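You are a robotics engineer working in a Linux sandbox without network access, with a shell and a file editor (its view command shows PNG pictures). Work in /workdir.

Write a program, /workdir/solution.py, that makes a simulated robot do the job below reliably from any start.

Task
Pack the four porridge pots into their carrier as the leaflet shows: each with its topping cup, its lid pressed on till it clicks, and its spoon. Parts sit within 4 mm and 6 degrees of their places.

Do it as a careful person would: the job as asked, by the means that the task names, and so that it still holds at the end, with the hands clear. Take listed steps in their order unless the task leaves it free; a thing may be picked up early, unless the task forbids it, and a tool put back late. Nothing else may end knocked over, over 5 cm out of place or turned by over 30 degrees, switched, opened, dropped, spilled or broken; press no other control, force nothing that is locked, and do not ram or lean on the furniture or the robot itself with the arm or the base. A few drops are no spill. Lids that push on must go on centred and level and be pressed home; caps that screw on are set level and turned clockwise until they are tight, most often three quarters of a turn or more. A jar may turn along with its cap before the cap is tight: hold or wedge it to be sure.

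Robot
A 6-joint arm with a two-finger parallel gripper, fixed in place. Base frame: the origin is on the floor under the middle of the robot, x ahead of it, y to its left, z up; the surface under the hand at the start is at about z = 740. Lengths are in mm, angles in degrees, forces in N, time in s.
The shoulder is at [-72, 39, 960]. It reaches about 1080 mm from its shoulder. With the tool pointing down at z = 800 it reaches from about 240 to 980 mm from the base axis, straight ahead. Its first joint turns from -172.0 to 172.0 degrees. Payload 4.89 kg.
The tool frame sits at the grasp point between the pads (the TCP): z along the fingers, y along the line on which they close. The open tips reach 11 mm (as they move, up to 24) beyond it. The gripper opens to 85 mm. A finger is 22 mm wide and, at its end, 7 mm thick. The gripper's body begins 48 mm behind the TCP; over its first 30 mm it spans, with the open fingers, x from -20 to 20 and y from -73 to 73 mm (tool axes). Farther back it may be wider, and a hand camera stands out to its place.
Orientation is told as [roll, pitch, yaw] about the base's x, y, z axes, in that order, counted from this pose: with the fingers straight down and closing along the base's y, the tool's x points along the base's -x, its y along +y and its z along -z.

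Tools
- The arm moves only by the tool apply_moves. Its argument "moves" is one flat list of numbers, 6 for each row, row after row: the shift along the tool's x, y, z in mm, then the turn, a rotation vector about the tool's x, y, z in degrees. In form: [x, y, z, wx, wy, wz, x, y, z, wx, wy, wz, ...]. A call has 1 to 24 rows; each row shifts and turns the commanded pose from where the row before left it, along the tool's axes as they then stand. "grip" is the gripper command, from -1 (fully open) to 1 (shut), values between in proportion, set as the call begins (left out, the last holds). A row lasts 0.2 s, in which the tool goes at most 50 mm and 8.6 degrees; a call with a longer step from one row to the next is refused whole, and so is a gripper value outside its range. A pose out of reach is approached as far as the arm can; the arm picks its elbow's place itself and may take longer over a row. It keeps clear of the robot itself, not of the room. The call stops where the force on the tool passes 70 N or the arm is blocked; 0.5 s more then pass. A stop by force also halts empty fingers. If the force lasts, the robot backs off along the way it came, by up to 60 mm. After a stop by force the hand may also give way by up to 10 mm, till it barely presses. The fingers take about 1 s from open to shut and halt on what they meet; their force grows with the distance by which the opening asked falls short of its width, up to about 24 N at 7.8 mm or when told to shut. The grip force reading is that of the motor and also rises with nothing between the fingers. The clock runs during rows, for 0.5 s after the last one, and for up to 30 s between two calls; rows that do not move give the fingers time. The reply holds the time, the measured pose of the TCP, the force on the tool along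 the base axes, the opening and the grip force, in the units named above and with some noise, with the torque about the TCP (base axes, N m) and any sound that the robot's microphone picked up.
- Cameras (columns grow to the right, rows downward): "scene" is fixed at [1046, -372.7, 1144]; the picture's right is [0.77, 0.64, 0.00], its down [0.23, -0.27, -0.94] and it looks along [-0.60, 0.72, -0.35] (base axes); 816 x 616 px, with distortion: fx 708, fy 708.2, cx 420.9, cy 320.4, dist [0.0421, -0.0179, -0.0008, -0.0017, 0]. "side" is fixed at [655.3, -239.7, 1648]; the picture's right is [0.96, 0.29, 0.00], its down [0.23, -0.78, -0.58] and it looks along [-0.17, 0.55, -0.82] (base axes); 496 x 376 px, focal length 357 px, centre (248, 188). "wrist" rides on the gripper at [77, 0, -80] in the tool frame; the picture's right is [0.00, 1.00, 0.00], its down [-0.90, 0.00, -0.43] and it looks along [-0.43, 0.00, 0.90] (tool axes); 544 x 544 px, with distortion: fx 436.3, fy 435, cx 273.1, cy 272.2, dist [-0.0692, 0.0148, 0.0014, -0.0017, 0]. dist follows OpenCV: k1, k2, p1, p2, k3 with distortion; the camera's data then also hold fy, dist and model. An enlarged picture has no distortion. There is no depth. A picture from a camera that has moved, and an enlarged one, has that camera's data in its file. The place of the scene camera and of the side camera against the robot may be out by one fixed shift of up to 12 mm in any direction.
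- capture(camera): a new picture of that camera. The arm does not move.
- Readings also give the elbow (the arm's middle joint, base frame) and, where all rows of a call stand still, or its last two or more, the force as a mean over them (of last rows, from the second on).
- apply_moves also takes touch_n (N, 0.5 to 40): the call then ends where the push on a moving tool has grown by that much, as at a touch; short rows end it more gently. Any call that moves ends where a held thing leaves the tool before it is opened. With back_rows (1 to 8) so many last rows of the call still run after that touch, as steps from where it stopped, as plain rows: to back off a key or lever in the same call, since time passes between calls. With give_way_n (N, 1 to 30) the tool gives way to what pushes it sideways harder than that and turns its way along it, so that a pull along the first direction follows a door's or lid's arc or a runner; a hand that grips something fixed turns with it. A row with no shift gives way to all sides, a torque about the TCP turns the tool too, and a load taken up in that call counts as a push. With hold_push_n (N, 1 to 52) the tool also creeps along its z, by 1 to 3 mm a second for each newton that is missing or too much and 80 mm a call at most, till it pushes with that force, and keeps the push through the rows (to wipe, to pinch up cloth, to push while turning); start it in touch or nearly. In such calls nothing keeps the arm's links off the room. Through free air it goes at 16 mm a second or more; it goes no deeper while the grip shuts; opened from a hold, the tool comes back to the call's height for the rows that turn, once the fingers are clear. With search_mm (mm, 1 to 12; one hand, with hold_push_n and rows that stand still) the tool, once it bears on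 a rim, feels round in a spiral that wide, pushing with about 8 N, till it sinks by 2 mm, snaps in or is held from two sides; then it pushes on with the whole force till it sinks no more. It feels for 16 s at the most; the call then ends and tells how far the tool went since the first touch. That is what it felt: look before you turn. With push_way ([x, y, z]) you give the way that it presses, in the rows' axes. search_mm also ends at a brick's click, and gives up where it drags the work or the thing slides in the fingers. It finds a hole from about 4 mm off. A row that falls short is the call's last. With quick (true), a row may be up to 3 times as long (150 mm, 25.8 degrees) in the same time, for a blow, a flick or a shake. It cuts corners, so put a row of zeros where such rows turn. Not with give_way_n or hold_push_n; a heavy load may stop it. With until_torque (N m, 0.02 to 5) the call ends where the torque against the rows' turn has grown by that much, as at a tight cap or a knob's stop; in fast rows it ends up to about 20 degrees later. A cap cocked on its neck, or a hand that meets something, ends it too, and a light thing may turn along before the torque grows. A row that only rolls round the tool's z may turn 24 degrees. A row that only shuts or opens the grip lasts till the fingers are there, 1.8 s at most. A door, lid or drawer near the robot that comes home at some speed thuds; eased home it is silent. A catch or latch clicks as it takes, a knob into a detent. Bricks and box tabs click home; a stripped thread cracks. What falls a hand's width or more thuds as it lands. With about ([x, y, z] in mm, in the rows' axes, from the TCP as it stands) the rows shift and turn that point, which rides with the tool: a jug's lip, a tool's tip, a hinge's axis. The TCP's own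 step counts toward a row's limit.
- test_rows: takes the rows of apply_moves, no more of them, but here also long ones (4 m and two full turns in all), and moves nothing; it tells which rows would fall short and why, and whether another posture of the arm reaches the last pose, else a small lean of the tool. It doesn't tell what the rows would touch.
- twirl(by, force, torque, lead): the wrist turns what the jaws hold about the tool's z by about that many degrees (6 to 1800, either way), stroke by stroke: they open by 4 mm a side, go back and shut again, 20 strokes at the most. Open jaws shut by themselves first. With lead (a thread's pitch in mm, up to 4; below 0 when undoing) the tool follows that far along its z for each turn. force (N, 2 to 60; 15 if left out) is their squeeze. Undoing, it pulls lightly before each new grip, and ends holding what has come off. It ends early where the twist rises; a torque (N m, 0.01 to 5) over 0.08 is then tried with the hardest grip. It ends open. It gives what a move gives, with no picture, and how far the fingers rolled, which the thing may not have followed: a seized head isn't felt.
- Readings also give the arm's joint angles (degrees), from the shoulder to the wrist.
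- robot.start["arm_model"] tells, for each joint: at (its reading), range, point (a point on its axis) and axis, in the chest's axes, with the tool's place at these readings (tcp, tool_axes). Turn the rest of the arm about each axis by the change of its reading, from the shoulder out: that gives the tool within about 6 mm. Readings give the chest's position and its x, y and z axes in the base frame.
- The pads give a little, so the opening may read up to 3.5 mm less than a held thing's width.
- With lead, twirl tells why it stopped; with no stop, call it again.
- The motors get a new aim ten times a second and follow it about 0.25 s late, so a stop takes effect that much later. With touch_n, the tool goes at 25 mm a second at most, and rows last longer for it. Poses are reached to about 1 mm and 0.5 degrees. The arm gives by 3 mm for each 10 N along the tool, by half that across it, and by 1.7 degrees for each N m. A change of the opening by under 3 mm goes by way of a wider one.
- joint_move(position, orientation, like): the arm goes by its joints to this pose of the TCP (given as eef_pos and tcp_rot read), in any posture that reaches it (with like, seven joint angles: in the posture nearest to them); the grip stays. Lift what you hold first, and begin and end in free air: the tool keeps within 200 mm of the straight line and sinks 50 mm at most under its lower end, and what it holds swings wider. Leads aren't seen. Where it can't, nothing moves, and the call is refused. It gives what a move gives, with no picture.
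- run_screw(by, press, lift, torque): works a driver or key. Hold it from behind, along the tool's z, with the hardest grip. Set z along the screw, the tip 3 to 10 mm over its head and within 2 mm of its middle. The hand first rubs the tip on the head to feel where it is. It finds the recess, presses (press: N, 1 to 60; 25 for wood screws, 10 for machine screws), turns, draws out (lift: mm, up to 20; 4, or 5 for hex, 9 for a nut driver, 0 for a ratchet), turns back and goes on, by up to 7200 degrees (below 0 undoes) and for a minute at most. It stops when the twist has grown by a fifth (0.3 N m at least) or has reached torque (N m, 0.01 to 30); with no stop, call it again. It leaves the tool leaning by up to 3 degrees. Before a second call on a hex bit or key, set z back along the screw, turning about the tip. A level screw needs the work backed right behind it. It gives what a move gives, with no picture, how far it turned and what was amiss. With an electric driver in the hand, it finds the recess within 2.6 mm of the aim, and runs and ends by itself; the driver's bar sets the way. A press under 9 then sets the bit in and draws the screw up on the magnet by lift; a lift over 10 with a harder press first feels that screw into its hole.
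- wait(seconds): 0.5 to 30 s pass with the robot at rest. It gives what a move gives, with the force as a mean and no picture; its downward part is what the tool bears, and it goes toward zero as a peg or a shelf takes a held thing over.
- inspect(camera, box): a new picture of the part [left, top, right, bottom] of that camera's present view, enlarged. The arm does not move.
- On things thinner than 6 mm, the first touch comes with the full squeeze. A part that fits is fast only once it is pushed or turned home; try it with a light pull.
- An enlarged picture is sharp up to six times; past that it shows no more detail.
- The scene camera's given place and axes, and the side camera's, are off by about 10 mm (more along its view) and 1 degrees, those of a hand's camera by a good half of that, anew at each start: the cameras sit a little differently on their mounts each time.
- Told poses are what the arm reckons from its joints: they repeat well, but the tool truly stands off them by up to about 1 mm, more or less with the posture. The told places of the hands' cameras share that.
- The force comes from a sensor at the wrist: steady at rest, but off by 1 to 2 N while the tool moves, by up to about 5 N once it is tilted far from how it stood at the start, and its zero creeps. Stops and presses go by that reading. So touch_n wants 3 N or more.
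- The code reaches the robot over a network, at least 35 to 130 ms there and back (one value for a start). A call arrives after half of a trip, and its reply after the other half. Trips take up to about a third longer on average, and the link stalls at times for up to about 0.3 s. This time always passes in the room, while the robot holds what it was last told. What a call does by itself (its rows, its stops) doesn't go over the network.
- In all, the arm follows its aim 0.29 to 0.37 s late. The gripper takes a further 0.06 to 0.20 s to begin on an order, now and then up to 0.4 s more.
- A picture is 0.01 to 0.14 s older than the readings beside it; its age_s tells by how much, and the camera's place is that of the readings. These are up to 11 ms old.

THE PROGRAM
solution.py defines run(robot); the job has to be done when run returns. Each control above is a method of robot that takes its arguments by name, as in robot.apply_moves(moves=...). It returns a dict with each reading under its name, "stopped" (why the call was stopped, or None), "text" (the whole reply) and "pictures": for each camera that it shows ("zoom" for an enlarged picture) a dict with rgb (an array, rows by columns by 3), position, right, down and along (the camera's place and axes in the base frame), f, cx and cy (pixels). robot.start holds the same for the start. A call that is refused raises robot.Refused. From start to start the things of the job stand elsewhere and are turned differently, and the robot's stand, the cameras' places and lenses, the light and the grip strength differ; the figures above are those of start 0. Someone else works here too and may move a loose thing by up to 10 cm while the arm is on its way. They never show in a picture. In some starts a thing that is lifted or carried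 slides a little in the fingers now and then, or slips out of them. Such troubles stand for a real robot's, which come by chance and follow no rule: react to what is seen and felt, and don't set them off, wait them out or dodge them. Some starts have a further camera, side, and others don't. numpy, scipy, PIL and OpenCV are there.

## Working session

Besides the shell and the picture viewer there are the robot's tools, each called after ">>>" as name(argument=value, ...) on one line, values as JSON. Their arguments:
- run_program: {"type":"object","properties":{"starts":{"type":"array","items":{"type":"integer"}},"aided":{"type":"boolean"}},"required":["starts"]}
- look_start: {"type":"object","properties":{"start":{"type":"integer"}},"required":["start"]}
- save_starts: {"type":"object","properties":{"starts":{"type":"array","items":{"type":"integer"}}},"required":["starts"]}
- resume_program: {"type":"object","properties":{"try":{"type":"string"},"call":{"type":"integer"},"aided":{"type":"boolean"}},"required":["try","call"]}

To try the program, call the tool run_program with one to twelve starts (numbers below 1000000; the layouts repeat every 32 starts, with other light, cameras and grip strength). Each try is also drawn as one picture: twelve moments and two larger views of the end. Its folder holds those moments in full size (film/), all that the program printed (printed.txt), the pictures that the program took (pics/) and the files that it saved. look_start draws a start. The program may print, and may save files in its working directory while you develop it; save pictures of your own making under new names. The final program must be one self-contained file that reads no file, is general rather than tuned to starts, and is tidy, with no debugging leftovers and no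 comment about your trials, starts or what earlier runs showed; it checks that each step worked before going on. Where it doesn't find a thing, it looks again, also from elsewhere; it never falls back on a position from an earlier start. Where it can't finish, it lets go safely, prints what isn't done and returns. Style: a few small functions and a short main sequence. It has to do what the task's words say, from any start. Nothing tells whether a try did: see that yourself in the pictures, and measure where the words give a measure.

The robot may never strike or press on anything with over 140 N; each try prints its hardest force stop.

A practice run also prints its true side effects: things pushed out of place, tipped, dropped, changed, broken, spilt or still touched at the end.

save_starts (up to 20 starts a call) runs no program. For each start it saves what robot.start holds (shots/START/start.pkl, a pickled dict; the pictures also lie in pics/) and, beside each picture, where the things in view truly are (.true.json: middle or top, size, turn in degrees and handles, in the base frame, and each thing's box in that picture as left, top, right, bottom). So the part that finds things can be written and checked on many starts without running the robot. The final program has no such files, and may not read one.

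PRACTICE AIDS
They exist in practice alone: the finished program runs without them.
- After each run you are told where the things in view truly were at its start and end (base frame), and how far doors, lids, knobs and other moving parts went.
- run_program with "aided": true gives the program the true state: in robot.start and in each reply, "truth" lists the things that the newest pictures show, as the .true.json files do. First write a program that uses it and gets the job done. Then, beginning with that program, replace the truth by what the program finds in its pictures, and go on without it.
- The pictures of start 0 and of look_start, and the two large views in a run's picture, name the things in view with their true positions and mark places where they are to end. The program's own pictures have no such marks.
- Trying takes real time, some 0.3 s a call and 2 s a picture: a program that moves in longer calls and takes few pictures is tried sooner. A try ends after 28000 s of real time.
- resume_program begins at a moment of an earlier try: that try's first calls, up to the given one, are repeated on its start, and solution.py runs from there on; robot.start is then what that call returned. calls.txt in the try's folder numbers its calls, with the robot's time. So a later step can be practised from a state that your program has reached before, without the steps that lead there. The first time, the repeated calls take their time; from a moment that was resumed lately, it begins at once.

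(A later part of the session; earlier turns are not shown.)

```bash
cd /workdir && cat src/a_vision.py
```

```text
"""Pack four porridge pots, each with topping cup, lid and spoon, into their carrier.

Everything is located by fitting the parts' outlines to pictures from the wrist camera.
Poses are 4 x 4 matrices in the base frame; lengths are in mm, angles in degrees.
"""
from contextlib import suppress
from dataclasses import dataclass, replace
from functools import cache
from itertools import cycle, product

import cv2
import numpy as np
from scipy.ndimage import gaussian_filter1d
from scipy.spatial.transform import Rotation

TABLE, TRAY_TOP = 740.0, 750.0
X, Y, Z = np.eye(3)


# ---------------------------------------------------------------- geometry

def unit(v):
    return v / np.maximum(np.linalg.norm(v, axis=-1, keepdims=True), 1e-9)


def shift(offset):
    pose = np.eye(4)
    pose[:3, 3] = offset
    return pose


def turn(rotvec):
    pose = np.eye(4)
    pose[:3, :3] = Rotation.from_rotvec(rotvec, degrees=True).as_matrix()
    return pose


def apply(pose, points):
    return points @ pose[:3, :3].T + pose[:3, 3]


def inverse(pose):
    return np.linalg.inv(pose)


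def step_between(start, goal):
    """The shift and the turn that lead from one pose to another, along the first one's axes."""
    step = inverse(start) @ goal
    return np.r_[step[:3, 3], Rotation.from_matrix(step[:3, :3]).as_rotvec(degrees=True)]


def heading(v):
    return np.degrees(np.arctan2(v[1], v[0]))


def angle(a, b):
    return np.degrees(np.arccos(np.clip(unit(a) @ unit(b), -1, 1)))


def line(a, b, count):
    """Points on a segment, each followed by its tangent."""
    a, b = np.array(a, float), np.array(b, float)
    points = a + (np.arange(count)[:, None] + 0.5) / count * (b - a)
    return np.hstack([points, np.tile(b - a, (count, 1))])


def ellipse(centre, u, v, count):
    t = np.linspace(0, 2 * np.pi, count, endpoint=False)[:, None]
    return np.hstack([centre + np.cos(t) * u + np.sin(t) * v, np.cos(t) * v - np.sin(t) * u])


def rectangle(centre, u, v, counts):
    corners = [centre - u - v, centre + u - v, centre + u + v, centre - u + v]
    return np.vstack([line(corners[k - 1], corners[k], counts[(k + 1) % 2]) for k in range(4)])


def box_corners(low, high):
    return np.stack(np.meshgrid(*zip(low, high)), -1).reshape(-1, 3).astype(float)


# ---------------------------------------------------------------- shapes
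# A shape tells its edges as seen from an eye, and what fills a point of its own frame:
# 0 air, 1 material of the part's colour, 2 other material.

class Round:
    """A solid of revolution about z: an outer profile of (z, radius), a bore of (radius, from z, to z),
    the rings that show as edges, a band of the wall in another colour, and the material of its filling."""

    def __init__(self, name, profile, bore, rings, band=(0, 0), filling=1):
        self.name, self.bore, self.band, self.filling = name, bore, band, filling
        self.zs, self.rs = np.array(profile, float).T
        self.height = self.zs[-1]
        self.centre = Z * self.height / 2
        self.rings = np.vstack([ellipse(Z * z, X * r, Y * r, 44) for z, r in rings])
        levels = np.r_[self.zs, np.arange(8, self.height, 8)]
        self.hull = np.vstack([ellipse(Z * z, X * r, Y * r, 16)[:, :3]
                               for z, r in zip(levels, np.interp(levels, self.zs, self.rs))])

    def solid(self, p):
        return np.hypot(p[..., 0], p[..., 1]) < np.interp(p[..., 2], self.zs, self.rs, 0, 0)

    def material(self, p):
        radius, low, high = self.bore
        z, r = p[..., 2], np.hypot(p[..., 0], p[..., 1])
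        wall = np.where((z > self.band[0]) & (z < self.band[1]), 2, 1)
        inside = np.where(z > high, 1, np.where(z > low, 0, np.where(z > low - 2, self.filling, wall)))
        return self.solid(p) * np.where(r < radius, inside, wall)

    def edges(self, eye):
        found = [self.rings]
        for z0, z1, r0, r1 in zip(self.zs, self.zs[1:], self.rs, self.rs[1:]):
            grazing = (r0 + (r1 - r0) * (eye[2] - z0) / (z1 - z0)) / np.hypot(*eye[:2])
            if z1 - z0 > 5 and abs(grazing) < 1:
                for a in np.arctan2(eye[1], eye[0]) + np.arccos(grazing) * np.array([-1, 1]):
                    out = np.array([np.cos(a), np.sin(a), 0])
                    found.append(line(out * r0 + Z * z0, out * r1 + Z * z1, int((z1 - z0) / 3.5)))
        return np.vstack(found)


class Outlined:
    """A shape whose edges are the same from every side."""

    def edges(self, eye):
        return self.outline

    def material(self, p):
        return self.solid(p) * 2


class Spoon(Outlined):
    """Stands on the chamfered end of its handle, wide along x, with the bowl's hollow facing -y."""
    name, height, centre = "spoon", 109.0, Z * 54.5
    outline = np.vstack(
        [line((x, y, 3), (x, y, 74), 20) for x in (-5, 5) for y in (-2, 2)]
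        + [line((x, -2, 3), (x, 2, 3), 12) for x in (-5, 5)] + [rectangle(Z * 0.0, X * 3.3, Y * 2, (8, 2))]
        + [ellipse(np.array([0, y, 91]), X * 12.5 * k, Z * 18 * k, n)
           for y, k, n in ((-2.2, 1, 36), (-1.2, 1, 36), (3.3, 0.5, 24), (4.1, 0.15, 8))])
    hull = outline[::2, :3]

    def solid(self, p):
        x, y, z = np.moveaxis(p, -1, 0)
        bowl = np.hypot(x / 12.5, (z - 91) / 18)
        handle = (abs(x) < np.minimum(3.3 + 0.57 * z, 5)) & (abs(y) < 2) & (z > 0) & (z < 76)
        return handle | ((bowl < 1) & (y > -2.2) & (y < np.interp(bowl, (0.15, 0.5, 1), (4.1, 3.3, -1.2))))

    material = solid


class Block(Outlined):
    """A box that stands on its origin, with the outlines of the openings in its top."""

    def __init__(self, name, half_x, half_y, height, *openings):
        self.name, self.centre, self.half = name, Z * height / 2, np.array([half_x, half_y, height / 2])
        self.hull = box_corners(self.centre - self.half, self.centre + self.half)
        counts = (int(half_x / 6) + 4, int(half_y / 6) + 4)
        self.outline = np.vstack([rectangle(Z * height, X * half_x, Y * half_y, counts), *openings])

    def solid(self, p):
        return (abs(p - self.centre) < self.half - Z * 0.2).all(-1)


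class Leaflet(Outlined):
    """An A3 card that faces -y and leans back; its marks are the four lids in the drawing from above."""
    name, up = "leaflet", np.array([0, 0.479, 0.878])
    centre = up * 153
    marks = up * 76 + np.outer([76, 109.4, 142.9, 176.3], X)
    hull = np.vstack([line(X * -210, (-210, 146, 268), 30)[:, :3], line(X * 210, (210, 146, 268), 30)[:, :3],
                      box_corners((-210, 0, 0), (210, 150, 5))])

    def __init__(self):
        self.outline = np.vstack([ellipse(mark, X * 12.6, self.up * 12.6, 16) for mark in self.marks]
                                 + [rectangle(self.centre, X * 210, self.up * 148.5, (30, 20))])

    def solid(self, p):
        x, y, z = np.moveaxis(p, -1, 0)
        return (abs(x) < 210) & (z > 4) & (z < 265) & (abs(y - z * self.up[1] / self.up[2] - 5.5) < 5)


POT = Round("pot", [(0, 24), (3, 26.15), (74.9, 26.15), (75, 28.9), (78, 28.9), (78.1, 26), (85, 26)], (23.9, 45, 99),
            [(0, 24), (3, 26.15), (35, 26.25), (60.2, 26.25), (75, 28.9), (78, 28.9), (85, 26), (85, 23.9)], (35, 60.2), 2)
CUP_PROFILE = [(0, 19), (17.9, 22.8), (18, 26), (28, 26)]
CUP_RINGS = [(0, 19), (18, 26), (28, 26), (28, 24.35)]
CUP = Round("cup", CUP_PROFILE, (24.35, 22, 99), CUP_RINGS)
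PLAIN_CUP = Round("cup", CUP_PROFILE, (24.35, 28, 99), CUP_RINGS, (-1, 99))
LID = Round("lid", [(0, 29.45), (19.3, 29.45)], (27.5, -1, 17), [(0, 29.45), (0, 27.5), (19.3, 29.45)])
SPOON, LEAFLET = Spoon(), Leaflet()
HOLES = np.array([[x, 14.0, 33.0] for x in (-117, -39, 39, 117)])
SLOTS, LABELS = HOLES - Y * 52, box_corners((-150, -52, 2), (150, -54, 32))
CARRIER = Block("carrier", 160, 52, 33, *(ellipse(hole, X * 26.9, Y * 26.9, 36) for hole in HOLES),
                *(rectangle(slot, X * 5.9, Y * 2.75, (6, 4)) for slot in SLOTS))
HOLDER = Block("holder", 13.75, 8.75, 20, rectangle(Z * 20, X * 6.25, Y * 3.1, (16, 8)))
TRAY = Block("tray", 117.7, 150, 10)


@dataclass(eq=False)
class Thing:
    shape: object
    colour: str = None
    pose: np.ndarray = None

    @property
    def middle(self):
        return apply(self.pose, self.shape.centre)

    @property
    def hull(self):
        return apply(self.pose, self.shape.hull)

    @property
    def tilt(self):
        return angle(self.pose[:3, 2], Z)

    @property
    def standing_spoon(self):
        return self.shape is SPOON and self.tilt < 12 and abs(self.pose[2, 3] - TRAY_TOP) < 2

    def at(self, pose):
        return Thing(self.shape, self.colour, pose)

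    def __str__(self):
        return f"{self.colour} {self.shape.name}"


def tip_length(opening):
    """How far the fingertips reach beyond the TCP."""
    return np.interp(opening, (0, 10, 30, 52, 60, 70, 85), (24.3, 24.5, 23.6, 20.6, 19.1, 16.4, 11))


def finger_boxes(opening):
    """Tip, finger and knuckle of either finger, as opposite corners in the tool frame."""
    tip, half = tip_length(opening), opening / 2
    return [((-x, side * half, tip - back), (x, side * (half + y), tip - front))
            for side in (-1, 1) for x, y, front, back in ((11, 8, 0, 7), (11, 14, 7, 38), (19, 31, 38, 62))]


# ---------------------------------------------------------------- pictures

# Ranges of hue (degrees) and saturation once the picture is white-balanced.
COLOURS = {"red": (-7, 12, 0.40, 2), "yellow": (36.5, 64, 0.47, 2), "green": (72, 175, 0.24, 2),
           "blue": (200, 245, 0.30, 2), "raspberry": (-45, -6, 0.22, 2), "hazelnut": (10, 28, 0.54, 2),
           "banana": (37.5, 64, 0.14, 0.5), "wood": (18, 40, 0.24, 0.7)}


def white_balance(images):
    """The colour of the trays and walls, which are the commonest pale things."""
    pixels = np.vstack([rgb[::5, ::5].reshape(-1, 3) for rgb in images]).astype(np.float32)
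    top = pixels.max(1)
    pixels = pixels[(pixels.min(1) > 0.7 * top) & (top > 90) & (top < 250)]
    tints = pixels / pixels.mean(1, keepdims=True)
    tint = np.median(tints, 0)
    for _ in range(3):
        tint = np.median(tints[np.argsort(abs(tints - tint).max(1))[:len(tints) // 2]], 0)
    return tint


def sample(image, uv):
    flat = np.clip(uv, -9, 9999).reshape(len(uv), -1, 2).astype(np.float32)
    values = cv2.remap(image, flat, None, cv2.INTER_LINEAR, borderMode=cv2.BORDER_CONSTANT)
    return values.reshape(uv.shape[:-1] + image.shape[2:])


class Lens:
    """What all pictures of one camera share: its colour cast and the error of its told place."""

    def __init__(self, tint):
        self.tint, self.error = tint, np.eye(4)


class View:
    def __init__(self, picture, lens, hand=None, opening=None):
        self.rgb, self.lens, self.hand, self.opening = picture["rgb"], lens, hand, opening
        self.told = shift(picture["position"])
        self.told[:3, :3] = Rotation.from_matrix(np.c_[picture["right"], picture["down"], picture["along"]]).as_matrix()
        self.focal = np.array([picture["f"], picture.get("fy", picture["f"])])
        self.principal = np.array([picture["cx"], picture["cy"]])
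        self.dist = np.array(picture.get("dist", np.zeros(5)), float)
        self.tones = cv2.GaussianBlur(np.log(self.rgb.astype(np.float32) + 30), (0, 0), 0.6)
        self.masks = {}
        self.cover_fingers()

    def cover_fingers(self):
        self.free = np.zeros(self.rgb.shape[:2], np.float32)
        self.free[3:-3, 3:-3] = 1
        for low, high in finger_boxes(self.opening) if self.hand is not None else ():
            self.blank(self.free, apply(self.hand, box_corners(low, high)))

    @property
    def pose(self):
        return self.told @ self.lens.error

    @property
    def eye(self):
        return self.pose[:3, 3]

    def project(self, points):
        local = apply(inverse(self.pose), points)
        x, y = np.moveaxis(np.clip(local[..., :2] / np.maximum(local[..., 2:], 1), -2, 2), -1, 0)
        k1, k2, p1, p2, k3 = self.dist
        r2 = x * x + y * y
        radial = 1 + r2 * (k1 + r2 * (k2 + r2 * k3))
        bent = [x * radial + 2 * p1 * x * y + p2 * (r2 + 2 * x * x), y * radial + 2 * p2 * x * y + p1 * (r2 + 2 * y * y)]
        return np.stack(bent, -1) * self.focal + self.principal

    def on_plane(self, uv, z):
        """Where the rays of these pixels meet the level z."""
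        flat = ((np.reshape(uv, (-1, 1, 2)) - self.principal) / self.focal).astype(float)
        rays = np.c_[cv2.undistortPoints(flat, np.eye(3), self.dist)[:, 0], np.ones(len(flat))] @ self.pose[:3, :3].T
        return self.eye + rays * (z - self.eye[2]) / np.minimum(rays[:, 2:], -1e-3)

    def pixel_size(self, points):
        return (points - self.eye) @ self.pose[:3, 2] / self.focal[0]

    def grain(self, points):
        """The step in which edges are sought: a pixel, but never finer than the shapes are known."""
        return np.hypot(self.pixel_size(points), 0.35)

    def sees(self, points):
        return sample(self.free, self.project(points)) > 0.9

    def blank(self, image, points):
        cv2.fillConvexPoly(image, cv2.convexHull(self.project(points).round().astype(np.int32)), 0)

    def mask(self, colour):
        """For each pixel, from 0 to 1, how well it has this colour."""
        if colour not in self.masks:
            balanced = cv2.GaussianBlur(self.rgb / self.lens.tint, (0, 0), 0.9).astype(np.float32)
            hue, saturation, value = cv2.split(cv2.cvtColor(balanced, cv2.COLOR_RGB2HSV))
            hue, light = (hue + 60) % 360 - 60, value / np.median(value)
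            if colour == "edge":
                margin = cv2.morphologyEx(np.log(value + 30), cv2.MORPH_GRADIENT, np.ones((4, 4))) / 0.12 - 0.7
            elif colour == "slot":
                margin = (0.55 - value / (1 + cv2.morphologyEx(value, cv2.MORPH_CLOSE, np.ones((25, 25))))) / 0.1
            elif colour == "chocolate":
                margin = np.minimum(np.log(0.38 / (light + 0.01)) / 0.7, (0.62 - saturation) / 0.16)
            else:
                h0, h1, s0, s1 = COLOURS[colour]
                margin = np.minimum.reduce([(hue - h0) / 3, (h1 - hue) / 3, (saturation - s0) / 0.08,
                                            (s1 - saturation) / 0.08, (light - 0.15) / 0.1])
            self.masks[colour] = (np.clip(margin + 0.5, 0, 1) * 255).astype(np.uint8)
        return self.masks[colour]

    def blobs(self, colour, z, smallest, largest, free=None):
        """Middles, on the level z, of the patches of a colour with an area in this range (mm2)."""
        mask = (self.mask(colour) > 127) & ((self.free if free is None else free) > 0)
        _, _, stats, middles = cv2.connectedComponentsWithStats(mask.astype(np.uint8))
        places = self.on_plane(middles[1:], z) if len(middles) > 1 else np.zeros((0, 3))
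        areas = stats[1:, cv2.CC_STAT_AREA] * self.pixel_size(places) ** 2
        return places[(areas > smallest) & (areas < largest) & (stats[1:, cv2.CC_STAT_AREA] > 5)]


# ---------------------------------------------------------------- outline fitting

RAY_STEPS = np.r_[np.arange(-90, -4, 1.6), np.arange(-4, 4, 0.4), np.arange(4, 70, 1.6)].astype(np.float32)


def hidden(points, eye, others):
    """Which of the points lie behind one of the other things."""
    rays, covered = unit(eye - points), np.zeros(len(points), bool)
    for other in others:
        radius = np.linalg.norm(other.shape.hull - other.shape.centre, axis=1).max()
        nearest = ((other.middle - points) * rays).sum(1)
        near = (np.linalg.norm(points + rays * nearest[:, None] - other.middle, axis=1) < radius) & (nearest > -radius)
        if near.any():
            steps = np.maximum(nearest[near, None] + np.linspace(-radius, radius, 40), 2)
            path = points[near, None] + steps[..., None] * rays[near, None]
            covered[near] |= other.shape.solid(apply(inverse(other.pose), path)).any(1)
    return covered


def contour(thing, view, others=()):
    """The thing's visible edge points in its own frame, their normals across the line of sight, and their
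    polarity: whether the thing's colour ends there, going along the normal."""
    eye = apply(inverse(thing.pose), view.eye)
    edges = thing.shape.edges(eye)
    edges = edges[view.sees(apply(thing.pose, edges[:, :3]))]
    if len(edges):
        edges = edges[~hidden(apply(thing.pose, edges[:, :3]), view.eye, others)]
    points, rays = edges[:, :3], unit(edges[:, :3] - eye)
    normals = unit(np.cross(edges[:, 3:], rays))
    depth, painted = [], []
    for side in (-0.45, 0.45):
        path = (points + side * normals)[:, None].astype(np.float32) + rays[:, None].astype(np.float32) * RAY_STEPS[:, None]
        material = thing.shape.material(path)
        first = (material > 0).argmax(1)
        hit = material[np.arange(len(points)), first]
        depth.append(np.where(hit > 0, RAY_STEPS[first], np.inf))
        painted.append(hit == 1)
    seen = np.maximum(*depth) > -0.9
    normals[painted[1]] *= -1
    return points[seen], normals[seen], (painted[0] != painted[1])[seen]


def match_edges(view, colour, points, normals, polarity, reach):
    """For each point the way (in grains) along its normal to the best edge within reach, and that edge's quality.
    The thing's colour counts as going on under a sheen, up to the first edge."""
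    steps = np.arange(-reach - 9, reach + 3.1, 0.5)
    uv = view.project(points[:, None] + (normals * view.grain(points)[:, None])[:, None] * steps[:, None])
    slope = np.linalg.norm(gaussian_filter1d(sample(view.tones, uv), 1.2, axis=1, order=1), axis=2)
    quality = slope / (slope + 0.015)
    if polarity.any():
        member, crossed = sample(view.mask(colour), uv) / 255.0, np.cumsum(np.clip(slope - 0.012, 0, 0.1), 1) / 0.15
        carried = np.maximum.accumulate(member * np.exp(crossed), 1) / np.exp(crossed)
        drop = np.roll(carried, 4, 1) - np.roll(carried, -5, 1)
        quality = quality * np.where(polarity[:, None], np.clip(0.15 + 1.3 * drop, 0, 1), 1)
    peak = (slope >= np.roll(slope, 1, 1)) & (slope >= np.roll(slope, -1, 1)) & (abs(steps) <= reach)
    quality = quality * peak * (sample(view.free, uv) > 0.9)
    best = (quality * np.exp(-0.5 * (steps / reach) ** 2)).argmax(1).clip(1, len(steps) - 2)
    rows = np.arange(len(points))
    before, top, after = (slope[rows, best + k] for k in (-1, 0, 1))
    between = np.clip((before - after) / np.minimum(before - 2 * top + after, -1e-9) / 2, -0.5, 0.5)
    return steps[best] + between * 0.5, quality[rows, best]


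def fit(thing, views, spread, reaches=(10, 6, 4, 2.5, 2), others=(), calibrate=False):
    """Move the thing's pose till its edges lie on those in the views; tells the share that then does.
    spread is the pose's uncertainty: shifts along and turns about its own axes. With calibrate
    the error of the camera's told place is fitted too. The last unknown is how far the colour bleeds."""
    stiffness = np.r_[spread, [10, 10, 15, 1, 1, 1] if calibrate else [], 0.6] ** -2.0
    centre, moved, support = thing.shape.centre, np.zeros(len(stiffness)), 0.0
    for stage, reach in enumerate(reaches):
        if stage % 2 == 0:
            contours = [(view, *contour(thing, view, others)) for view in views]
        matches = []
        for view, points, normals, polarity in contours:
            use = polarity | (reach < 5) | (not polarity.any())
            if use.sum() >= 8:
                placed, turned = apply(thing.pose, points[use]), normals[use] @ thing.pose[:3, :3].T
                row = [normals[use], np.radians(np.cross(points[use] - centre, normals[use]))]
                if calibrate:
                    row += [-v @ view.pose[:3, :3] for v in (turned, np.radians(np.cross(placed - view.eye, turned)))]
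                matches.append((np.c_[np.hstack(row) / view.grain(placed)[:, None], polarity[use]], np.where(polarity[use], 1, 0.3),
                                *match_edges(view, thing.colour, placed, turned, polarity[use], reach)))
        if not matches:
            return 0.0
        rows, telling, ways, quality = map(np.concatenate, zip(*matches))
        step = np.zeros(len(stiffness))
        for scale in (0.6, 0.3, 0.2, 0.2):
            weighted = rows.T * (2 * quality / reach) ** 2 / (1 + ((ways - rows @ step) / (scale * reach)) ** 2)
            step = np.linalg.solve(weighted @ rows + np.diag(stiffness), weighted @ ways - stiffness * moved)
        moved[:-1] += step[:-1]
        thing.pose = thing.pose @ shift(centre + step[:3]) @ turn(step[3:6]) @ shift(-centre)
        if calibrate:
            views[0].lens.error = views[0].lens.error @ shift(step[6:9]) @ turn(step[9:12])
        good = np.minimum(quality * 1.5, 1) * np.exp(-0.5 * ((ways - rows @ step) / 0.9) ** 2)
        support = good @ telling / (telling.sum() + 10)
    return support
```

```bash
cd /workdir && cat src/b_find.py
```

```text
# ---------------------------------------------------------------- finding things

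DAYS = [("red", "hazelnut"), ("yellow", "chocolate"), ("green", "raspberry"), ("blue", "banana")]
LEVEL = (15, 15, 0.01, 0.01, 0.01, 15)
LOOSE = (6, 6, 6, 15, 15, 20)


def rows_of_four(marks, found):
    """Level poses that bring at least three of four marks onto the places found for each."""
    spacing, poses = np.linalg.norm(marks[1] - marks[0]), []
    for k in range(3):
        for a, b in product(found[k], found[k + 1]):
            if abs(np.linalg.norm(b - a) / spacing - 1) < 0.15:
                pose = shift((a + b) / 2) @ turn(Z * heading(b - a)) @ shift(-marks[k:k + 2].mean(0))
                hits = sum((np.linalg.norm(places - mark, axis=1) < spacing / 5).any()
                           for places, mark in zip(found, apply(pose, marks)))
                if hits >= 3 and not any(np.allclose(apply(pose, marks), apply(p, marks), atol=6) for p in poses):
                    poses.append(pose)
    return poses


def find_marked(shape, marks, colours, views, spread=LEVEL, riders=(), others=(), least=0.62):
    """The pose of the carrier or the leaflet, from its row of four marks, or None.
    riders are things that stand in it, with their poses in its frame."""
    best = None
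    for view in views:
        found = [view.blobs(colour, TABLE + marks[0, 2], 20, 150 if colour == "slot" else 1500) for colour in colours]
        for pose in rows_of_four(marks, found):
            thing, hiding = Thing(shape, None, pose), [*others, *(rider.at(pose @ rider.pose) for rider in riders)]
            fit(thing, [view], spread, (12, 8, 6, 4), hiding)
            support = fit(thing, views, spread, (6, 4, 3, 2), hiding)
            if support > least:
                best, least = thing.pose, support
    return best


def sight_carrier(view):
    """The carrier's pose in one view of a camera whose place is still in doubt."""
    return find_marked(CARRIER, SLOTS, ["slot"] * 4, [view], (15, 15, 20, 1, 1, 6), least=0.68)


def calibrate(carrier, views):
    """Find the camera's true place on the hand and the carrier's pose; tells how well they then agree."""
    sightings = [(view, pose) for view in views if (pose := sight_carrier(view)) is not None]
    if len(sightings) < 2:
        return 0.0
    rows = np.vstack([np.c_[view.pose[:3, :3], -X, -Y] for view, _ in sightings])
    found = np.linalg.lstsq(rows, np.concatenate([Z * TABLE - pose[:3, 3] for _, pose in sightings]), rcond=0.05)[0]
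    views[0].lens.error = views[0].lens.error @ shift(found[:3])
    carrier.pose = shift([*found[3:], TABLE]) @ turn(Z * heading(sightings[-1][1][:3, 0]))
    for reaches in ((12, 8, 6, 4), (4, 3, 2, 2)):
        for view in views:
            view.cover_fingers()
        support = fit(carrier, views, LEVEL, reaches, calibrate=True)
    return support


def find_trays(spoons, views, others):
    """The holders in which the spoons stand, and the trays that have them on their left or right."""
    found = []
    for spoon in spoons:
        if spoon.pose is not None and spoon.standing_spoon:
            foot = shift(spoon.pose[:3, 3]) @ turn(Z * heading(spoon.pose[:3, 0]))
            trays = [Thing(TRAY, None, foot @ shift([side, 128, -10])) for side in (-50, 50)]
            supports = [fit(tray, views, LEVEL, (14, 10, 6, 4, 3), others) for tray in trays]
            found += [Thing(HOLDER, None, foot)] + [trays[np.argmax(supports)]] * int(max(supports) > 0.5)
    return found


def tipped(tilts, count, spins=(0,)):
    """Attitudes with these tilts, each in so many directions."""
    return [turn(Z * yaw) @ turn(Y * tilt) @ turn(Z * spin)
            for tilt, spin, yaw in product(tilts, spins, np.arange(count) * 360 / count)]


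def flat_spoon(count):
    """A lying spoon's attitudes, hollow down and hollow up."""
    return tipped([90], count, (90,)) + tipped([88.7], count, (-90,))


def rested(thing, place):
    """The thing's pose, turned as it is, with its middle over the place and its lowest point on it."""
    return shift(place - np.r_[thing.middle[:2], thing.hull[:, 2].min()]) @ thing.pose


def freedom(part):
    """A spoon that stands in a holder or lies flat keeps its height; anything else may rest at a slant."""
    if part.standing_spoon:
        return 6, 6, 0.01, 2.5, 2.5, 15
    return (6, 0.01, 6, 0.01, 15, 0.01) if part.shape is SPOON and abs(part.pose[2, 1]) > np.cos(np.radians(1.5)) else LOOSE


def colour_patches(part, views, others, heights):
    """Places, at one of the heights, where the views agree best on the part's colour, other than on known things."""
    spots, places = [], []
    for view in views:
        free = view.free.copy()
        for other in others:
            if other.colour == part.colour or other.shape is LEAFLET:
                view.blank(free, other.hull)
            elif other.shape is CARRIER and apply(inverse(other.pose), view.eye)[1] < LABELS[0, 1]:
                view.blank(free, apply(other.pose, LABELS))
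        for spot in view.blobs(part.colour, heights[0], 90, 7000, free):
            if np.hypot(*spot[:2]) < 1250:
                spots.append(spot + np.outer((heights - spot[2]) / (view.eye - spot)[2], view.eye - spot))
    spots = np.reshape(spots, (-1, len(heights), 3)).swapaxes(0, 1)
    while spots.size and len(places) < (24 if len(heights) == 1 else 4):
        apart = np.linalg.norm(spots[:, :, None] - spots[:, None], axis=-1)
        height, spot = np.unravel_index((1 / (1 + (apart / 15) ** 2)).sum(-1).argmax(), apart.shape[:2])
        cluster = apart[height, spot] < 35
        if cluster.sum() > 1 or len(heights) == 1:
            places.append(spots[height, cluster].mean(0))
        spots = spots[:, ~cluster]
    return places


@cache
def grid(reach, step, heights):
    ticks = np.arange(-reach, reach + 1, step)
    return np.array(list(product(ticks, ticks, heights)), float)


def resting(part, attitudes, views, others):
    """Guesses, each with the shifts to be tried from it: on the table or a tray, at a patch of the part's colour."""
    places = colour_patches(part, views, others, np.array([TRAY_TOP + min(part.shape.centre[2], 35)]))
    for place, attitude in product(places, attitudes):
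        guess = part.at(rested(part.at(attitude), np.r_[place[:2], TRAY_TOP]))
        yield guess, grid(45, 3, (0,) if guess.standing_spoon else (0, TABLE - TRAY_TOP))


def perched(part, attitudes, views, others):
    """Guesses at any height, at a patch of the part's colour."""
    for place, attitude in product(colour_patches(part, views, others, np.arange(TABLE, TABLE + 150, 4)), attitudes):
        yield part.at(shift(place) @ attitude @ shift(-part.shape.centre)), grid(21, 3, range(-30, 31, 6))


def colourless(part, attitudes, views, others):
    """Guesses all over the table and the trays, for a part that doesn't show its colour."""
    places = grid(1080, 90, (TRAY_TOP,))
    for place, attitude in product(places[sum(view.sees(places) for view in views) > 1], attitudes):
        yield part.at(rested(part.at(attitude), place)), grid(45, 3, (0, TABLE - TRAY_TOP))


def searches(shape):
    """Kinds of guesses, each with the attitudes to try, the likeliest first."""
    if shape is SPOON:
        askew = tipped([0, 180], 12) + tipped(range(15, 180, 15), 20, (0, 45, 90, 135))
        return [(resting, tipped([0], 12)), (resting, flat_spoon(36)), (perched, askew)]
    upright, overturned, slanted = tipped([0], 1), tipped([180], 1), tipped([14, 27], 8)
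    return [(resting, upright), (resting, slanted + overturned + tipped([90 if shape is POT else 70], 24)),
            *([(colourless, overturned)] if shape is PLAIN_CUP else []),
            (perched, upright + slanted + overturned + tipped([45, 68, 90, 112, 135, 158], 16))]


def holder_of(part):
    """The holder that hides a standing spoon's foot, as a list."""
    return [Thing(HOLDER, None, part.pose)] if part.standing_spoon else []


def best_shift(thing, shifts, views, others):
    """Shift the thing to where its outline best parts its colour from the rest or, where it
    doesn't show its colour, best lies on edges; tells how well."""
    others = [other for other in others if other.shape is not TRAY and np.linalg.norm(other.middle - thing.middle) < 250]
    total, count = np.zeros(len(shifts)), 25
    for view in views:
        points, normals, polarity = contour(thing, view, others + holder_of(thing))
        if polarity.any():
            keep, mask, probes = np.flatnonzero(polarity)[::2], view.mask(thing.colour), ((-1.7, 1), (3.5, -1))
        else:
            keep, mask, probes = np.arange(0, len(points), 2), view.mask("edge"), ((0, 1), (4.5, -0.5), (-4.5, -0.5))
        moves = (view.project(thing.middle + shifts) - view.project(thing.middle)).clip(-500, 500).round().astype(np.int32)
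        mask = np.pad(mask, 600)
        moves, same = np.unique(moves @ (1, mask.shape[1]), return_inverse=True)
        for offset, weight in probes:
            pixels = view.project(apply(thing.pose, points[keep] + offset * normals[keep])).round().astype(np.int32) + 600
            total += mask.take(pixels @ (1, mask.shape[1]) + moves[:, None], mode="clip").sum(1)[same] / 255 * weight
        count += len(keep)
    thing.pose = shift(shifts[total.argmax()]) @ thing.pose
    return total.max() / count


def shortlist(scored, count):
    """The best of the scored guesses, spread over the places at which they are."""
    for _ in range(min(count, len(scored))):
        best = max(scored, key=lambda pair: pair[0])[1]
        scored = [(score - 0.07 * (np.linalg.norm(guess.middle - best.middle) < 120), guess)
                  for score, guess in scored if guess is not best]
        yield best


def best_views(place, views):
    """The four views that show most of the room around the place from nearest."""
    around = place + np.array(list(product((-35, 0, 35), repeat=3)))
    shown = [(view.sees(around).mean(), view) for view in views]
    shown.sort(key=lambda pair: -pair[0] ** 2 / np.linalg.norm(pair[1].eye - place))
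    return [view for share, view in shown[:4] if share > 0.25]


def plausible(thing, others):
    """Whether the thing rests on something, and is neither in the place of its like nor sunk into a pot."""
    tops = [other.hull[:, 2].max() for other in others if np.linalg.norm((other.middle - thing.middle)[:2]) < 170]
    doubled = any(other.shape.name == thing.shape.name and np.linalg.norm(other.middle - thing.middle) < 17 for other in others)
    sunk = any(other.shape is POT and POT.solid(apply(inverse(other.pose), thing.middle) + Z * 8) for other in others)
    return TABLE - 7 < thing.hull[:, 2].min() < max([TRAY_TOP, *tops]) + 10 and not doubled and not sunk


def wrong_way_up(lid, views, others):
    """A lid's outline is the same either way up, but only its open side has a rim that is lighter than what lies within."""
    evidence = 0
    for view in views:
        side = unit(apply(inverse(lid.pose), view.eye) - LID.centre)[2]
        rings = apply(lid.pose, np.array([ellipse(Z * LID.height * (side > 0), X * r, Y * r, 48)[:, :3] for r in (28.2, 25.5)]))
        seen = view.sees(rings[0]) & ~hidden(rings[0], view.eye, others)
        if abs(side) > 0.2 and seen.sum() > 15:
            rim, within = sample(view.tones, view.project(rings[:, seen])).max(-1)
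            evidence += (np.median(rim - within) - 0.05) * side
    return evidence > 0


def settle(part, view):
    """Slide the part along the line of sight, where its place is least sure, till it rests on the table or a tray."""
    low, sight = part.hull[:, 2].min(), unit(part.middle - view.eye)
    gap = min((TABLE - low, TRAY_TOP - low), key=abs)
    if abs(gap) < 4.5 and sight[2] < -0.5:
        part.pose = shift(sight * gap / sight[2]) @ part.pose


def find_part(part, views, others):
    """The part's pose wherever the views show it, or None, and whether that is beyond doubt.
    The less likely a pose, the better it has to fit."""
    found = [(0, None, False)]
    for rank, (kind, attitudes) in enumerate(searches(part.shape)):
        guesses = [(best_shift(guess, shifts, best_views(guess.middle, views)[:3], others), guess)
                   for guess, shifts in kind(part, attitudes, views, others)]
        for guess in shortlist(guesses, 4 + 2 * rank):
            chosen = best_views(guess.middle, views)
            fit(guess, chosen, freedom(guess), (8, 6, 6, 5), others)
            support = fit(guess, chosen, freedom(guess), (5, 4, 3, 2), others + holder_of(guess))
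            if support - 0.06 * rank > 0.42 and plausible(guess, others):
                found.append((support - 0.06 * rank, guess.pose, support > (0.55 if guess.standing_spoon else 0.68)))
        if any(sure for _, _, sure in found):
            break
    return max(found, key=lambda entry: entry[0])[1:]
```

```bash
cd /workdir && cat src/c_plan.py; grep -n -E "^(11[5-9]|12[0-9]|13[0-9])\|" runs/024_start16/log.txt | cut -c1-220
```

```text
# ---------------------------------------------------------------- reach and room

BASE = np.array([60.0, 0.0, 960.0])
DOWN = turn(Y * 180)
CELL, SPAN = 2.0, 1300.0
MARGINS = np.array([0, 2, 4, 8, 14, 22, 34, 48, 62, 76])
ROOMY = 14
BOWS = [0 * X] + [apply(turn(Z * yaw), X * size) for size, yaw in product((50, 110, 190), range(0, 360, 45))]


def posture(hands):
    """For tool poses: the first and last joints' angles, the arm's stretch, and the middles of the wrist's housings."""
    x, y, z, tcp = np.moveaxis(hands[..., :3, :], -1, 0)
    outer = tcp - 242 * z
    east, north = (outer - BASE)[..., 0], (outer - BASE)[..., 1]
    swing = np.arctan2(north, east) - np.arcsin(np.minimum(134 / np.hypot(east, north), 1))
    across = np.stack([-np.sin(swing), np.cos(swing), 0 * swing], -1)
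    link = unit(np.cross(z, across))
    inner = outer - 100 * link
    roll = np.degrees(np.arctan2((link * y).sum(-1), -(link * x).sum(-1)))
    stretch = np.linalg.norm(inner - 134 * across - BASE, axis=-1)
    return np.degrees(swing), roll, stretch, np.stack([outer, inner, inner - 65 * across, inner - 130 * across], -2)


def reachable(hands, limit=808):
    """Within the joints' ranges, and not so high and near on the left that the arm would meet the robot's body."""
    swing, roll, stretch, housings = posture(hands)
    x, y, z = np.moveaxis(housings[..., 0, :] - BASE, -1, 0)
    return (abs(roll) < 168) & (stretch < limit) & (np.hypot(x, y) > np.where(swing > 30, 245 + z / 2, 280))


@cache
def hand_points(*openings):
    """Points that fill the hand at these openings, each with its radius, in the tool frame."""
    def filled(low, high, step, radius):
        axes = [np.linspace(a, b, int(abs(b - a) / step) + 2) for a, b in zip(low, high)]
        return [(*point, radius) for point in product(*axes)]
    points = [(0, 0, z, 46) for z in (-120, -160, -200)]
    for low, high in (((-16, -69, -75), (16, 69, -52)), ((66, -14, -121), (98, 14, -80)), ((-54, -13, -116), (-34, 13, -70))):
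        points += filled(low, high, 20, 8)
    for opening in openings:
        for low, high in finger_boxes(opening):
            points += filled(low, high, 15, 0)
    return np.array(points)


def balls(hands, points):
    """The middles and radii of balls that fill the hand and the wrist, for each tool pose."""
    middles = points[:, :3] @ hands[:, :3, :3].transpose(0, 2, 1) + hands[:, None, :3, 3]
    return np.concatenate([middles, posture(hands)[3]], 1), np.r_[points[:, 3], [60] * 4]


def cells(points):
    return ((points[..., :2] + SPAN) / CELL).round().astype(np.int32).clip(0, int(2 * SPAN / CELL) - 1)


def level_ground(height):
    return np.full((int(2 * SPAN / CELL),) * 2, height, np.int16)


def paint(heights, points, height):
    outline = cv2.convexHull(cells(points))
    x, y, w, h = cv2.boundingRect(outline)
    inside = cv2.fillConvexPoly(np.zeros((h, w), np.uint8), outline - (x, y), 1) > 0
    window = heights[y:y + h, x:x + w]
    window[inside] = np.maximum(window[inside], round(height))


def map_ground(views):
    """Heights of the bare room: the table, and walls beyond all the wood that was seen."""
    ticks = np.arange(-SPAN, SPAN, 8.0)
    spots = np.stack([*np.meshgrid(ticks, ticks), np.full((len(ticks),) * 2, TABLE)], -1)
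    wood = [ellipse(BASE, X * 300, Y * 300, 12)[:, :3]]
    for view in views:
        patch = cv2.erode((view.mask("wood") > 127).astype(np.uint8), np.ones((7, 7)))
        _, labels, stats, _ = cv2.connectedComponentsWithStats(patch)
        wide = np.r_[0, stats[1:, cv2.CC_STAT_AREA] > 8000].astype(np.float32)[labels]
        wood.append(spots[view.sees(spots) & (view.pixel_size(spots) > 0.2) & (sample(wide, view.project(spots)) > 0.9)])
    return cv2.fillConvexPoly(level_ground(3000), cv2.convexHull(cells(np.vstack(wood))), TABLE)


class Obstacles:
    """The highest thing within each of the margins around every spot of the table."""

    def __init__(self, ground, things):
        self.things, heights = things, ground.copy()
        for thing in things:
            hull = thing.hull
            for level in np.arange(hull[:, 2].max(), hull[:, 2].min(), -6):
                paint(heights, hull[hull[:, 2] > level - 7], level)
        layers = [heights]
        for k in range(1, int(MARGINS[-1] / CELL) + 1):
            heights = cv2.dilate(heights, cv2.getStructuringElement(cv2.MORPH_CROSS if k % 2 else cv2.MORPH_RECT, (3, 3)))
            if k * CELL in MARGINS:
                layers.append(heights)
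        self.layers = np.stack(layers, -1)

    def under(self, points, layer=slice(None)):
        column, row = np.moveaxis(cells(points), -1, 0)
        return self.layers[row, column, layer]

    def astray(self, points):
        """How far the points lie outside the area between the things, beyond which the table may end."""
        area = cv2.convexHull(np.array([thing.middle[:2] for thing in self.things if thing.shape is not LEAFLET], np.float32))
        return np.array([max(-cv2.pointPolygonTest(area, tuple(point[:2]), True), 0) for point in points])

    def clearance(self, hands, points):
        """For each tool pose, how far the hand keeps sideways from all that reaches up to it."""
        middles, radii = balls(hands, points)
        free = ((middles[..., 2] - radii - 1)[..., None] > self.under(middles)).sum(-1)
        return np.minimum((np.r_[-1, MARGINS][free] - radii).min(-1), ROOMY)

    def headroom(self, hands, points, room):
        """For each tool pose, how far the hand could sink before it came level with anything within this room."""
        middles, radii = balls(hands, points)
        return (middles[..., 2] - radii - self.under(middles, np.searchsorted(MARGINS, radii + room))).min(-1)


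def sweep(start, goal):
    """Closely spaced tool poses from start to goal. The hand turns the way its last joint allows,
    and its lean changes evenly, so that what it holds stays upright."""
    def split(hand):
        x, y, z, w = Rotation.from_matrix((hand @ DOWN)[:3, :3]).as_quat()
        yaw, (swing, roll) = np.degrees(2 * np.arctan2(z, w)), posture(hand)[:2]
        lean = Rotation.from_matrix((turn(Z * -yaw) @ hand @ DOWN)[:3, :3]).as_rotvec(degrees=True)
        return np.r_[hand[:3, 3], lean, yaw + 360 * round((swing - roll - yaw) / 360)]
    return np.array([shift(s[:3]) @ turn(Z * s[6]) @ turn(s[3:6]) @ DOWN for s in np.linspace(split(start), split(goal), 120)])


def thinned(poses):
    """Of closely spaced poses, as few as keep each step within a row's length."""
    kept = [poses[0]]
    for before, pose in zip(poses, poses[1:]):
        step = step_between(kept[-1], pose)
        if np.linalg.norm(step[:3]) > 40 or np.linalg.norm(step[3:]) > 7.5:
            kept.append(before)
    return [*kept[1:], poses[-1]]


def route(start, goal, obstacles, points, load=None):
    """A short, roomy way as a list of tool poses; None if there is no free one. A load, given by its
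    points in the tool frame, is carried as low as things allow and kept away from the table's edge."""
    straight, best, least = sweep(start, goal), None, np.inf
    bulge = 1 - np.linspace(-1, 1, len(straight)) ** 2
    lowest = straight[:, 2, 3] if load is None else TABLE + 22 - (straight[:, 2, :3] @ load.T).min(1)
    for room, bow in product((ROOMY, 8, 2), BOWS):
        hands = straight.copy()
        hands[:, :3, 3] += np.outer(bulge, bow)
        heights = np.maximum(hands[:, 2, 3] - obstacles.headroom(hands, points, room) + 18, lowest)
        heights[[0, -1]] = np.maximum(heights[[0, -1]], (start[2, 3], goal[2, 3]))
        gone = np.linalg.norm(np.diff(hands[:, :2, 3], axis=0, prepend=hands[:1, :2, 3]), axis=1).cumsum()
        hands[:, 2, 3] = (heights - np.maximum(abs(gone[:, None] - gone) - 20, 0)).max(1)
        way = np.vstack([start[:3, 3], hands[:, :3, 3], goal[:3, 3]])
        hazard = 0 if load is None else ((way[:, 2] - lowest.mean()) / 35) ** 2 + (obstacles.astray(way) / 15) ** 2
        cost = (np.linalg.norm(np.gradient(way, axis=0), axis=1) * (1 + hazard)).sum() * (ROOMY / room) ** 0.5 + 20 * (ROOMY - room)
        if cost < least and reachable(hands[3:], 812).all():
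            best, least = hands, cost
    return None if best is None else [*thinned(sweep(start, best[0])), *thinned(best), *thinned(sweep(best[-1], goal))]


def parking_spots(obstacles, near):
    """Free, flat spots among the things, at an easy reach and not far from a place."""
    spots = grid(1000, 20, (0,))
    spots = spots[obstacles.astray(spots) < 10]
    heights = obstacles.under(spots)
    spots[:, 2] = heights[:, 0]
    lowest = cv2.erode(obstacles.layers[..., 0], np.ones((45, 45)))[tuple(cells(spots).T[::-1])]
    room = MARGINS[(heights <= spots[:, 2:]).sum(1) - 1] * (lowest == spots[:, 2]) * (spots[:, 2] <= TRAY_TOP)
    order = np.argsort(np.linalg.norm(spots - near, axis=1) / 20 - room + abs(np.hypot(*(spots - BASE)[:, :2].T) - 600) / 8)
    chosen = []
    for spot in spots[order][room[order] >= 48]:
        if all(np.linalg.norm(spot - other) > 80 for other in chosen):
            chosen.append(spot)
    return chosen[:7]


# ---------------------------------------------------------------- grasps

APPROACH = 80


@dataclass
class Grasp:
    """A way to hold a part: the tool's pose in the part's frame, the width held, the opening around the part,
    a cost for being less sure than others, whether the part can be packed with it, and the way that
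    the fingertips feel on for the surface under a flat part."""
    tool: np.ndarray
    width: float
    opening: float
    cost: float
    final: bool = False
    feel: np.ndarray = None


def touching(point, attitude, way):
    """The tool's pose in which the nearly shut fingertips, coming along a way, first meet the point."""
    leading = np.sign((way @ attitude[:3, :3]).round(2)) * (11, 7, 0)
    return shift(point) @ attitude @ shift(-leading - Z * tip_length(10))


@cache
def grasps(shape):
    def family(point, beyond, width, opening, leans, cost=0, spins=(0,)):
        """The fingers close on the point and reach so far beyond it, leaning from the part's axis."""
        return [Grasp(shift(point) @ turn(Z * spin) @ turn(Y * lean * side) @ DOWN @ shift(Z * (beyond - tip_length(width))),
                      width, opening, cost + min(lean, 45) / 2, lean < 40)
                for lean in leans for side in {1, -1 if lean % 180 else 1} for spin in spins]
    slight, steep = (0, 12, 24, 35), range(45, 181, 15)
    if shape is POT:
        return family(Z * 76.5, 15, 57.3, 72, slight) + family(Z * 44, 14, 52, 72, steep[:7], 10) + family(Z * 44, 3, 52, 62, steep[1:6], 40)
    if shape is LID:
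        return family(Z * 12, 7, 58.3, 72, slight[:3]) + family(Z * 13, 3, 58.3, 72, slight, 15) + family(Z * 8, 0, 58.3, 72, steep, 20)
    if shape is not SPOON:
        return family(Z * 23, 3, 52, 68, slight) + family(Z * 23, 0, 52, 68, steep[:5], 20) + family(Z * 19, -5, 49.3, 68, steep[5:], 20)
    found = family((0, 0.9, 91), 10, 6.5, 28, slight[:3], spins=(0, 180))
    for z, lean, side, spin in product((60, 38, 14), (45, 60, 90, 120, 135), (1, -1), (90, 270)):
        attitude = turn(Z * spin) @ turn(Y * lean * side) @ DOWN
        way = Y * np.sign(attitude[1, 2])
        found.append(Grasp(touching(Z * z, attitude, way), 10, 20, 20 + abs(z - 55) / 2, feel=way * 6))
    return found


def hand_costs(stations, points, obstacles, current):
    """The costs of tool poses that are each gone through by way of some stations, the first of which is the pose itself."""
    slant = np.degrees(np.arccos(np.clip(-stations[0][:, 2, 2], -1, 1)))
    usable = (slant < 66) & np.all([reachable(hands) for hands in (*stations, shift(Z * 90) @ stations[0])], 0)
    costs = np.full(len(slant), np.inf)
    if usable.any():
        room = np.min([obstacles.clearance(hands[usable], points) for hands in stations], 0)
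        _, roll, stretch, _ = posture(stations[0][usable])
        costs[usable] = (np.where(room < 0, np.inf, 80 / (1 + np.maximum(room, 0) / 2)) + slant[usable] / 5
                         + abs(roll - posture(current)[1]) / 60 + np.maximum(abs(roll) - 140, 0) / 3
                         + np.maximum(stretch - 780, 0) / 2 + np.maximum(330 - stretch, 0) / 5)
    return costs


def grasp_costs(shape, poses, obstacles, current, packing=False):
    """For each of the shape's poses and each grasp: the least cost, and the spin of the shape that has it."""
    spins = np.array([turn(Z * spin) for spin in (range(0, 360, 10) if isinstance(shape, Round) else [0])])
    costs = np.full((len(poses), len(grasps(shape)), len(spins)), np.inf)
    for k, grasp in enumerate(grasps(shape)):
        if grasp.final or not packing:
            hands = (np.array(poses)[:, None] @ spins @ grasp.tool).reshape(-1, 4, 4)
            stations = [hands, hands @ shift(Z * -35), hands @ shift(Z * -APPROACH), shift(Z * 45) @ hands]
            points = hand_points(grasp.width, grasp.width + 8 if packing else grasp.opening)
            costs[:, k] = hand_costs(stations, points, obstacles, current).reshape(len(poses), -1) + grasp.cost / 2
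    return costs.min(-1), spins[costs.argmin(-1)]


def next_step(takes, puts):
    """Which place and grasp come next on the cheapest way to the first of the places, with new grips at up to
    three others; None if there is no such way. takes holds each grasp's cost now, puts its cost at each place."""
    onward = np.r_[0, np.full(len(puts) - 1, np.inf)][:, None]
    for _ in range(3):
        onward[1:, 0] = (puts[1:] + (puts + onward).min(0)).min(1) + 100
    totals = takes + puts + onward
    return np.unravel_index(totals.argmin(), totals.shape) if totals.min() < np.inf else None


def best_drag(spoon, obstacles, current):
    """How to drag a hemmed-in spoon to where it can be gripped: the tool's pose on it and the way; or None."""
    spine, points = apply(spoon.pose, np.outer(np.arange(6, 105, 7), Z)), hand_points(0)
    along = turn(Z * heading(spoon.pose[:3, 2]))
    hands = np.array([touching(point + Z * 2, along @ attitude @ DOWN, -Z)
                      for point, attitude in product(spine[::3], tipped((0, 20, 35), 8, range(0, 360, 90)))])
    costs = hand_costs([hands, hands @ shift(Z * -APPROACH)], points, obstacles, current)
    hands, shares = hands[np.argsort(costs)[:60]], np.linspace(0, 1, 9)
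    ways = np.array([apply(along @ turn(Z * yaw), X * far) for yaw, far in product(range(0, 360, 15), (30, 60, 100))])
    ways = ways[obstacles.astray(spoon.middle + ways) <= obstacles.astray([spoon.middle]) + 20]
    swept = spine + (ways[:, None] * shares[:, None])[:, :, None]
    ways = ways[(obstacles.under(swept, 0) < swept[..., 2] + 3).all((1, 2))]
    ends = grasp_costs(SPOON, [shift(way) @ spoon.pose for way in ways], obstacles, current)[0].min(1) if len(ways) else []
    for way in ways[np.argsort(np.minimum(ends, 200) + np.linalg.norm(ways, axis=1) * np.where(np.isinf(ends), -0.1, 0.1))]:
        costs = hand_costs([*(shift(way * share) @ hands for share in shares), hands @ shift(Z * -APPROACH)], points, obstacles, current)
        if costs.min() < np.inf:
            return hands[costs.argmin()], way
    return None
106:117| spot blue pot sure [840.7 319.  777.9] tilt 87 ERR [-1.3  0.   0.9] tilt 87/87 cpu 1.9
107:117| plan blue pot z 59 lean 24 w 57 slant 63/24 roll -72/-74 stretch 777/605 to carrier tilt 0 cpu 0.1
108:119|    fit blue pot 4 0.77 by [ 0.2  0.3 -1.1] 0.3 ERR [-1.1  0.3 -0.2] tilt 88/87
109:119|    fit blue pot 1 0.80 by [-0.1  0.1 -0.1] 0.1 ERR [-1.3  0.4 -0.2] tilt 87/87
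110:119| examine blue pot 1.4 cpu 0.1
111:120|    mv {'touch_n': 5} [826.9, 354.8, 780.7] F [-0.7, 1.3, 0.4] w 72.4
112:121|    fit blue pot 5 0.77 by [ 0.3 -0.7 -1.1] 0.2 ERR [-1.2  0.5 -0.3] tilt 87/87
113:121|    fit blue pot 1 0.79 by [-0.1  0.1 -0. ] 0.1 ERR [-1.3  0.6 -0.3] tilt 87/87
114:121| examine blue pot 0.2 cpu 0.1
115:122|    mv {'touch_n': 5} [825.7, 355.8, 781.7] F [-0.8, 0.9, 0.1] w 72.4
116:123|    mv {'grip': 1.0} [825.7, 355.8, 781.9] F [-0.8, 1.0, 0.1] w 57.6
117:125| SETBACK the blue pot slipped out of the fingers
118:125| Setback: the blue pot slipped out of the fingers.
119:131| spot blue pot sure [845.9 328.9 777.7] tilt 88 ERR [-1.1 -0.1 -0.3] tilt 88/88 cpu 1.7
120:133|    fit None carrier 1 0.80 by [0.2 0.2 0. ] 0.1 ERR [-0.4  0.8  0.5] tilt 0/0
121:133| search_carrier [568.6 538.8 756.5] cpu 0.2
122:133| plan blue pot z 61 lean 35 w 57 slant 53/35 roll -81/-88 stretch 768/609 to carrier tilt 0 cpu 0.1
123:135|    fit blue pot 4 0.77 by [-0.1  0.3 -0.4] 0.3 ERR [-1.2  0.3 -0.7] tilt 88/88
124:135|    fit blue pot 1 0.76 by [-0.1  0.  -0.2] 0.1 ERR [-1.3  0.3 -0.9] tilt 88/88
125:135| examine blue pot 0.8 cpu 0.1
126:136|    mv {'touch_n': 5} [830.4, 363.7, 781.8] F [-1.1, 0.7, 0.8] w 72.4
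127:137|    fit blue pot 5 0.77 by [ 0.1 -0.2 -0.6] 0.0 ERR [-1.2  0.4 -0.9] tilt 88/88
128:137|    fit blue pot 1 0.77 by [-0.1  0.1 -0. ] 0.1 ERR [-1.3  0.5 -0.9] tilt 88/88
129:137| examine blue pot 0.1 cpu 0.1
130:138|    mv {'grip': 1.0} [830.3, 363.8, 781.6] F [-1.2, 0.6, 0.8] w 56.0
```

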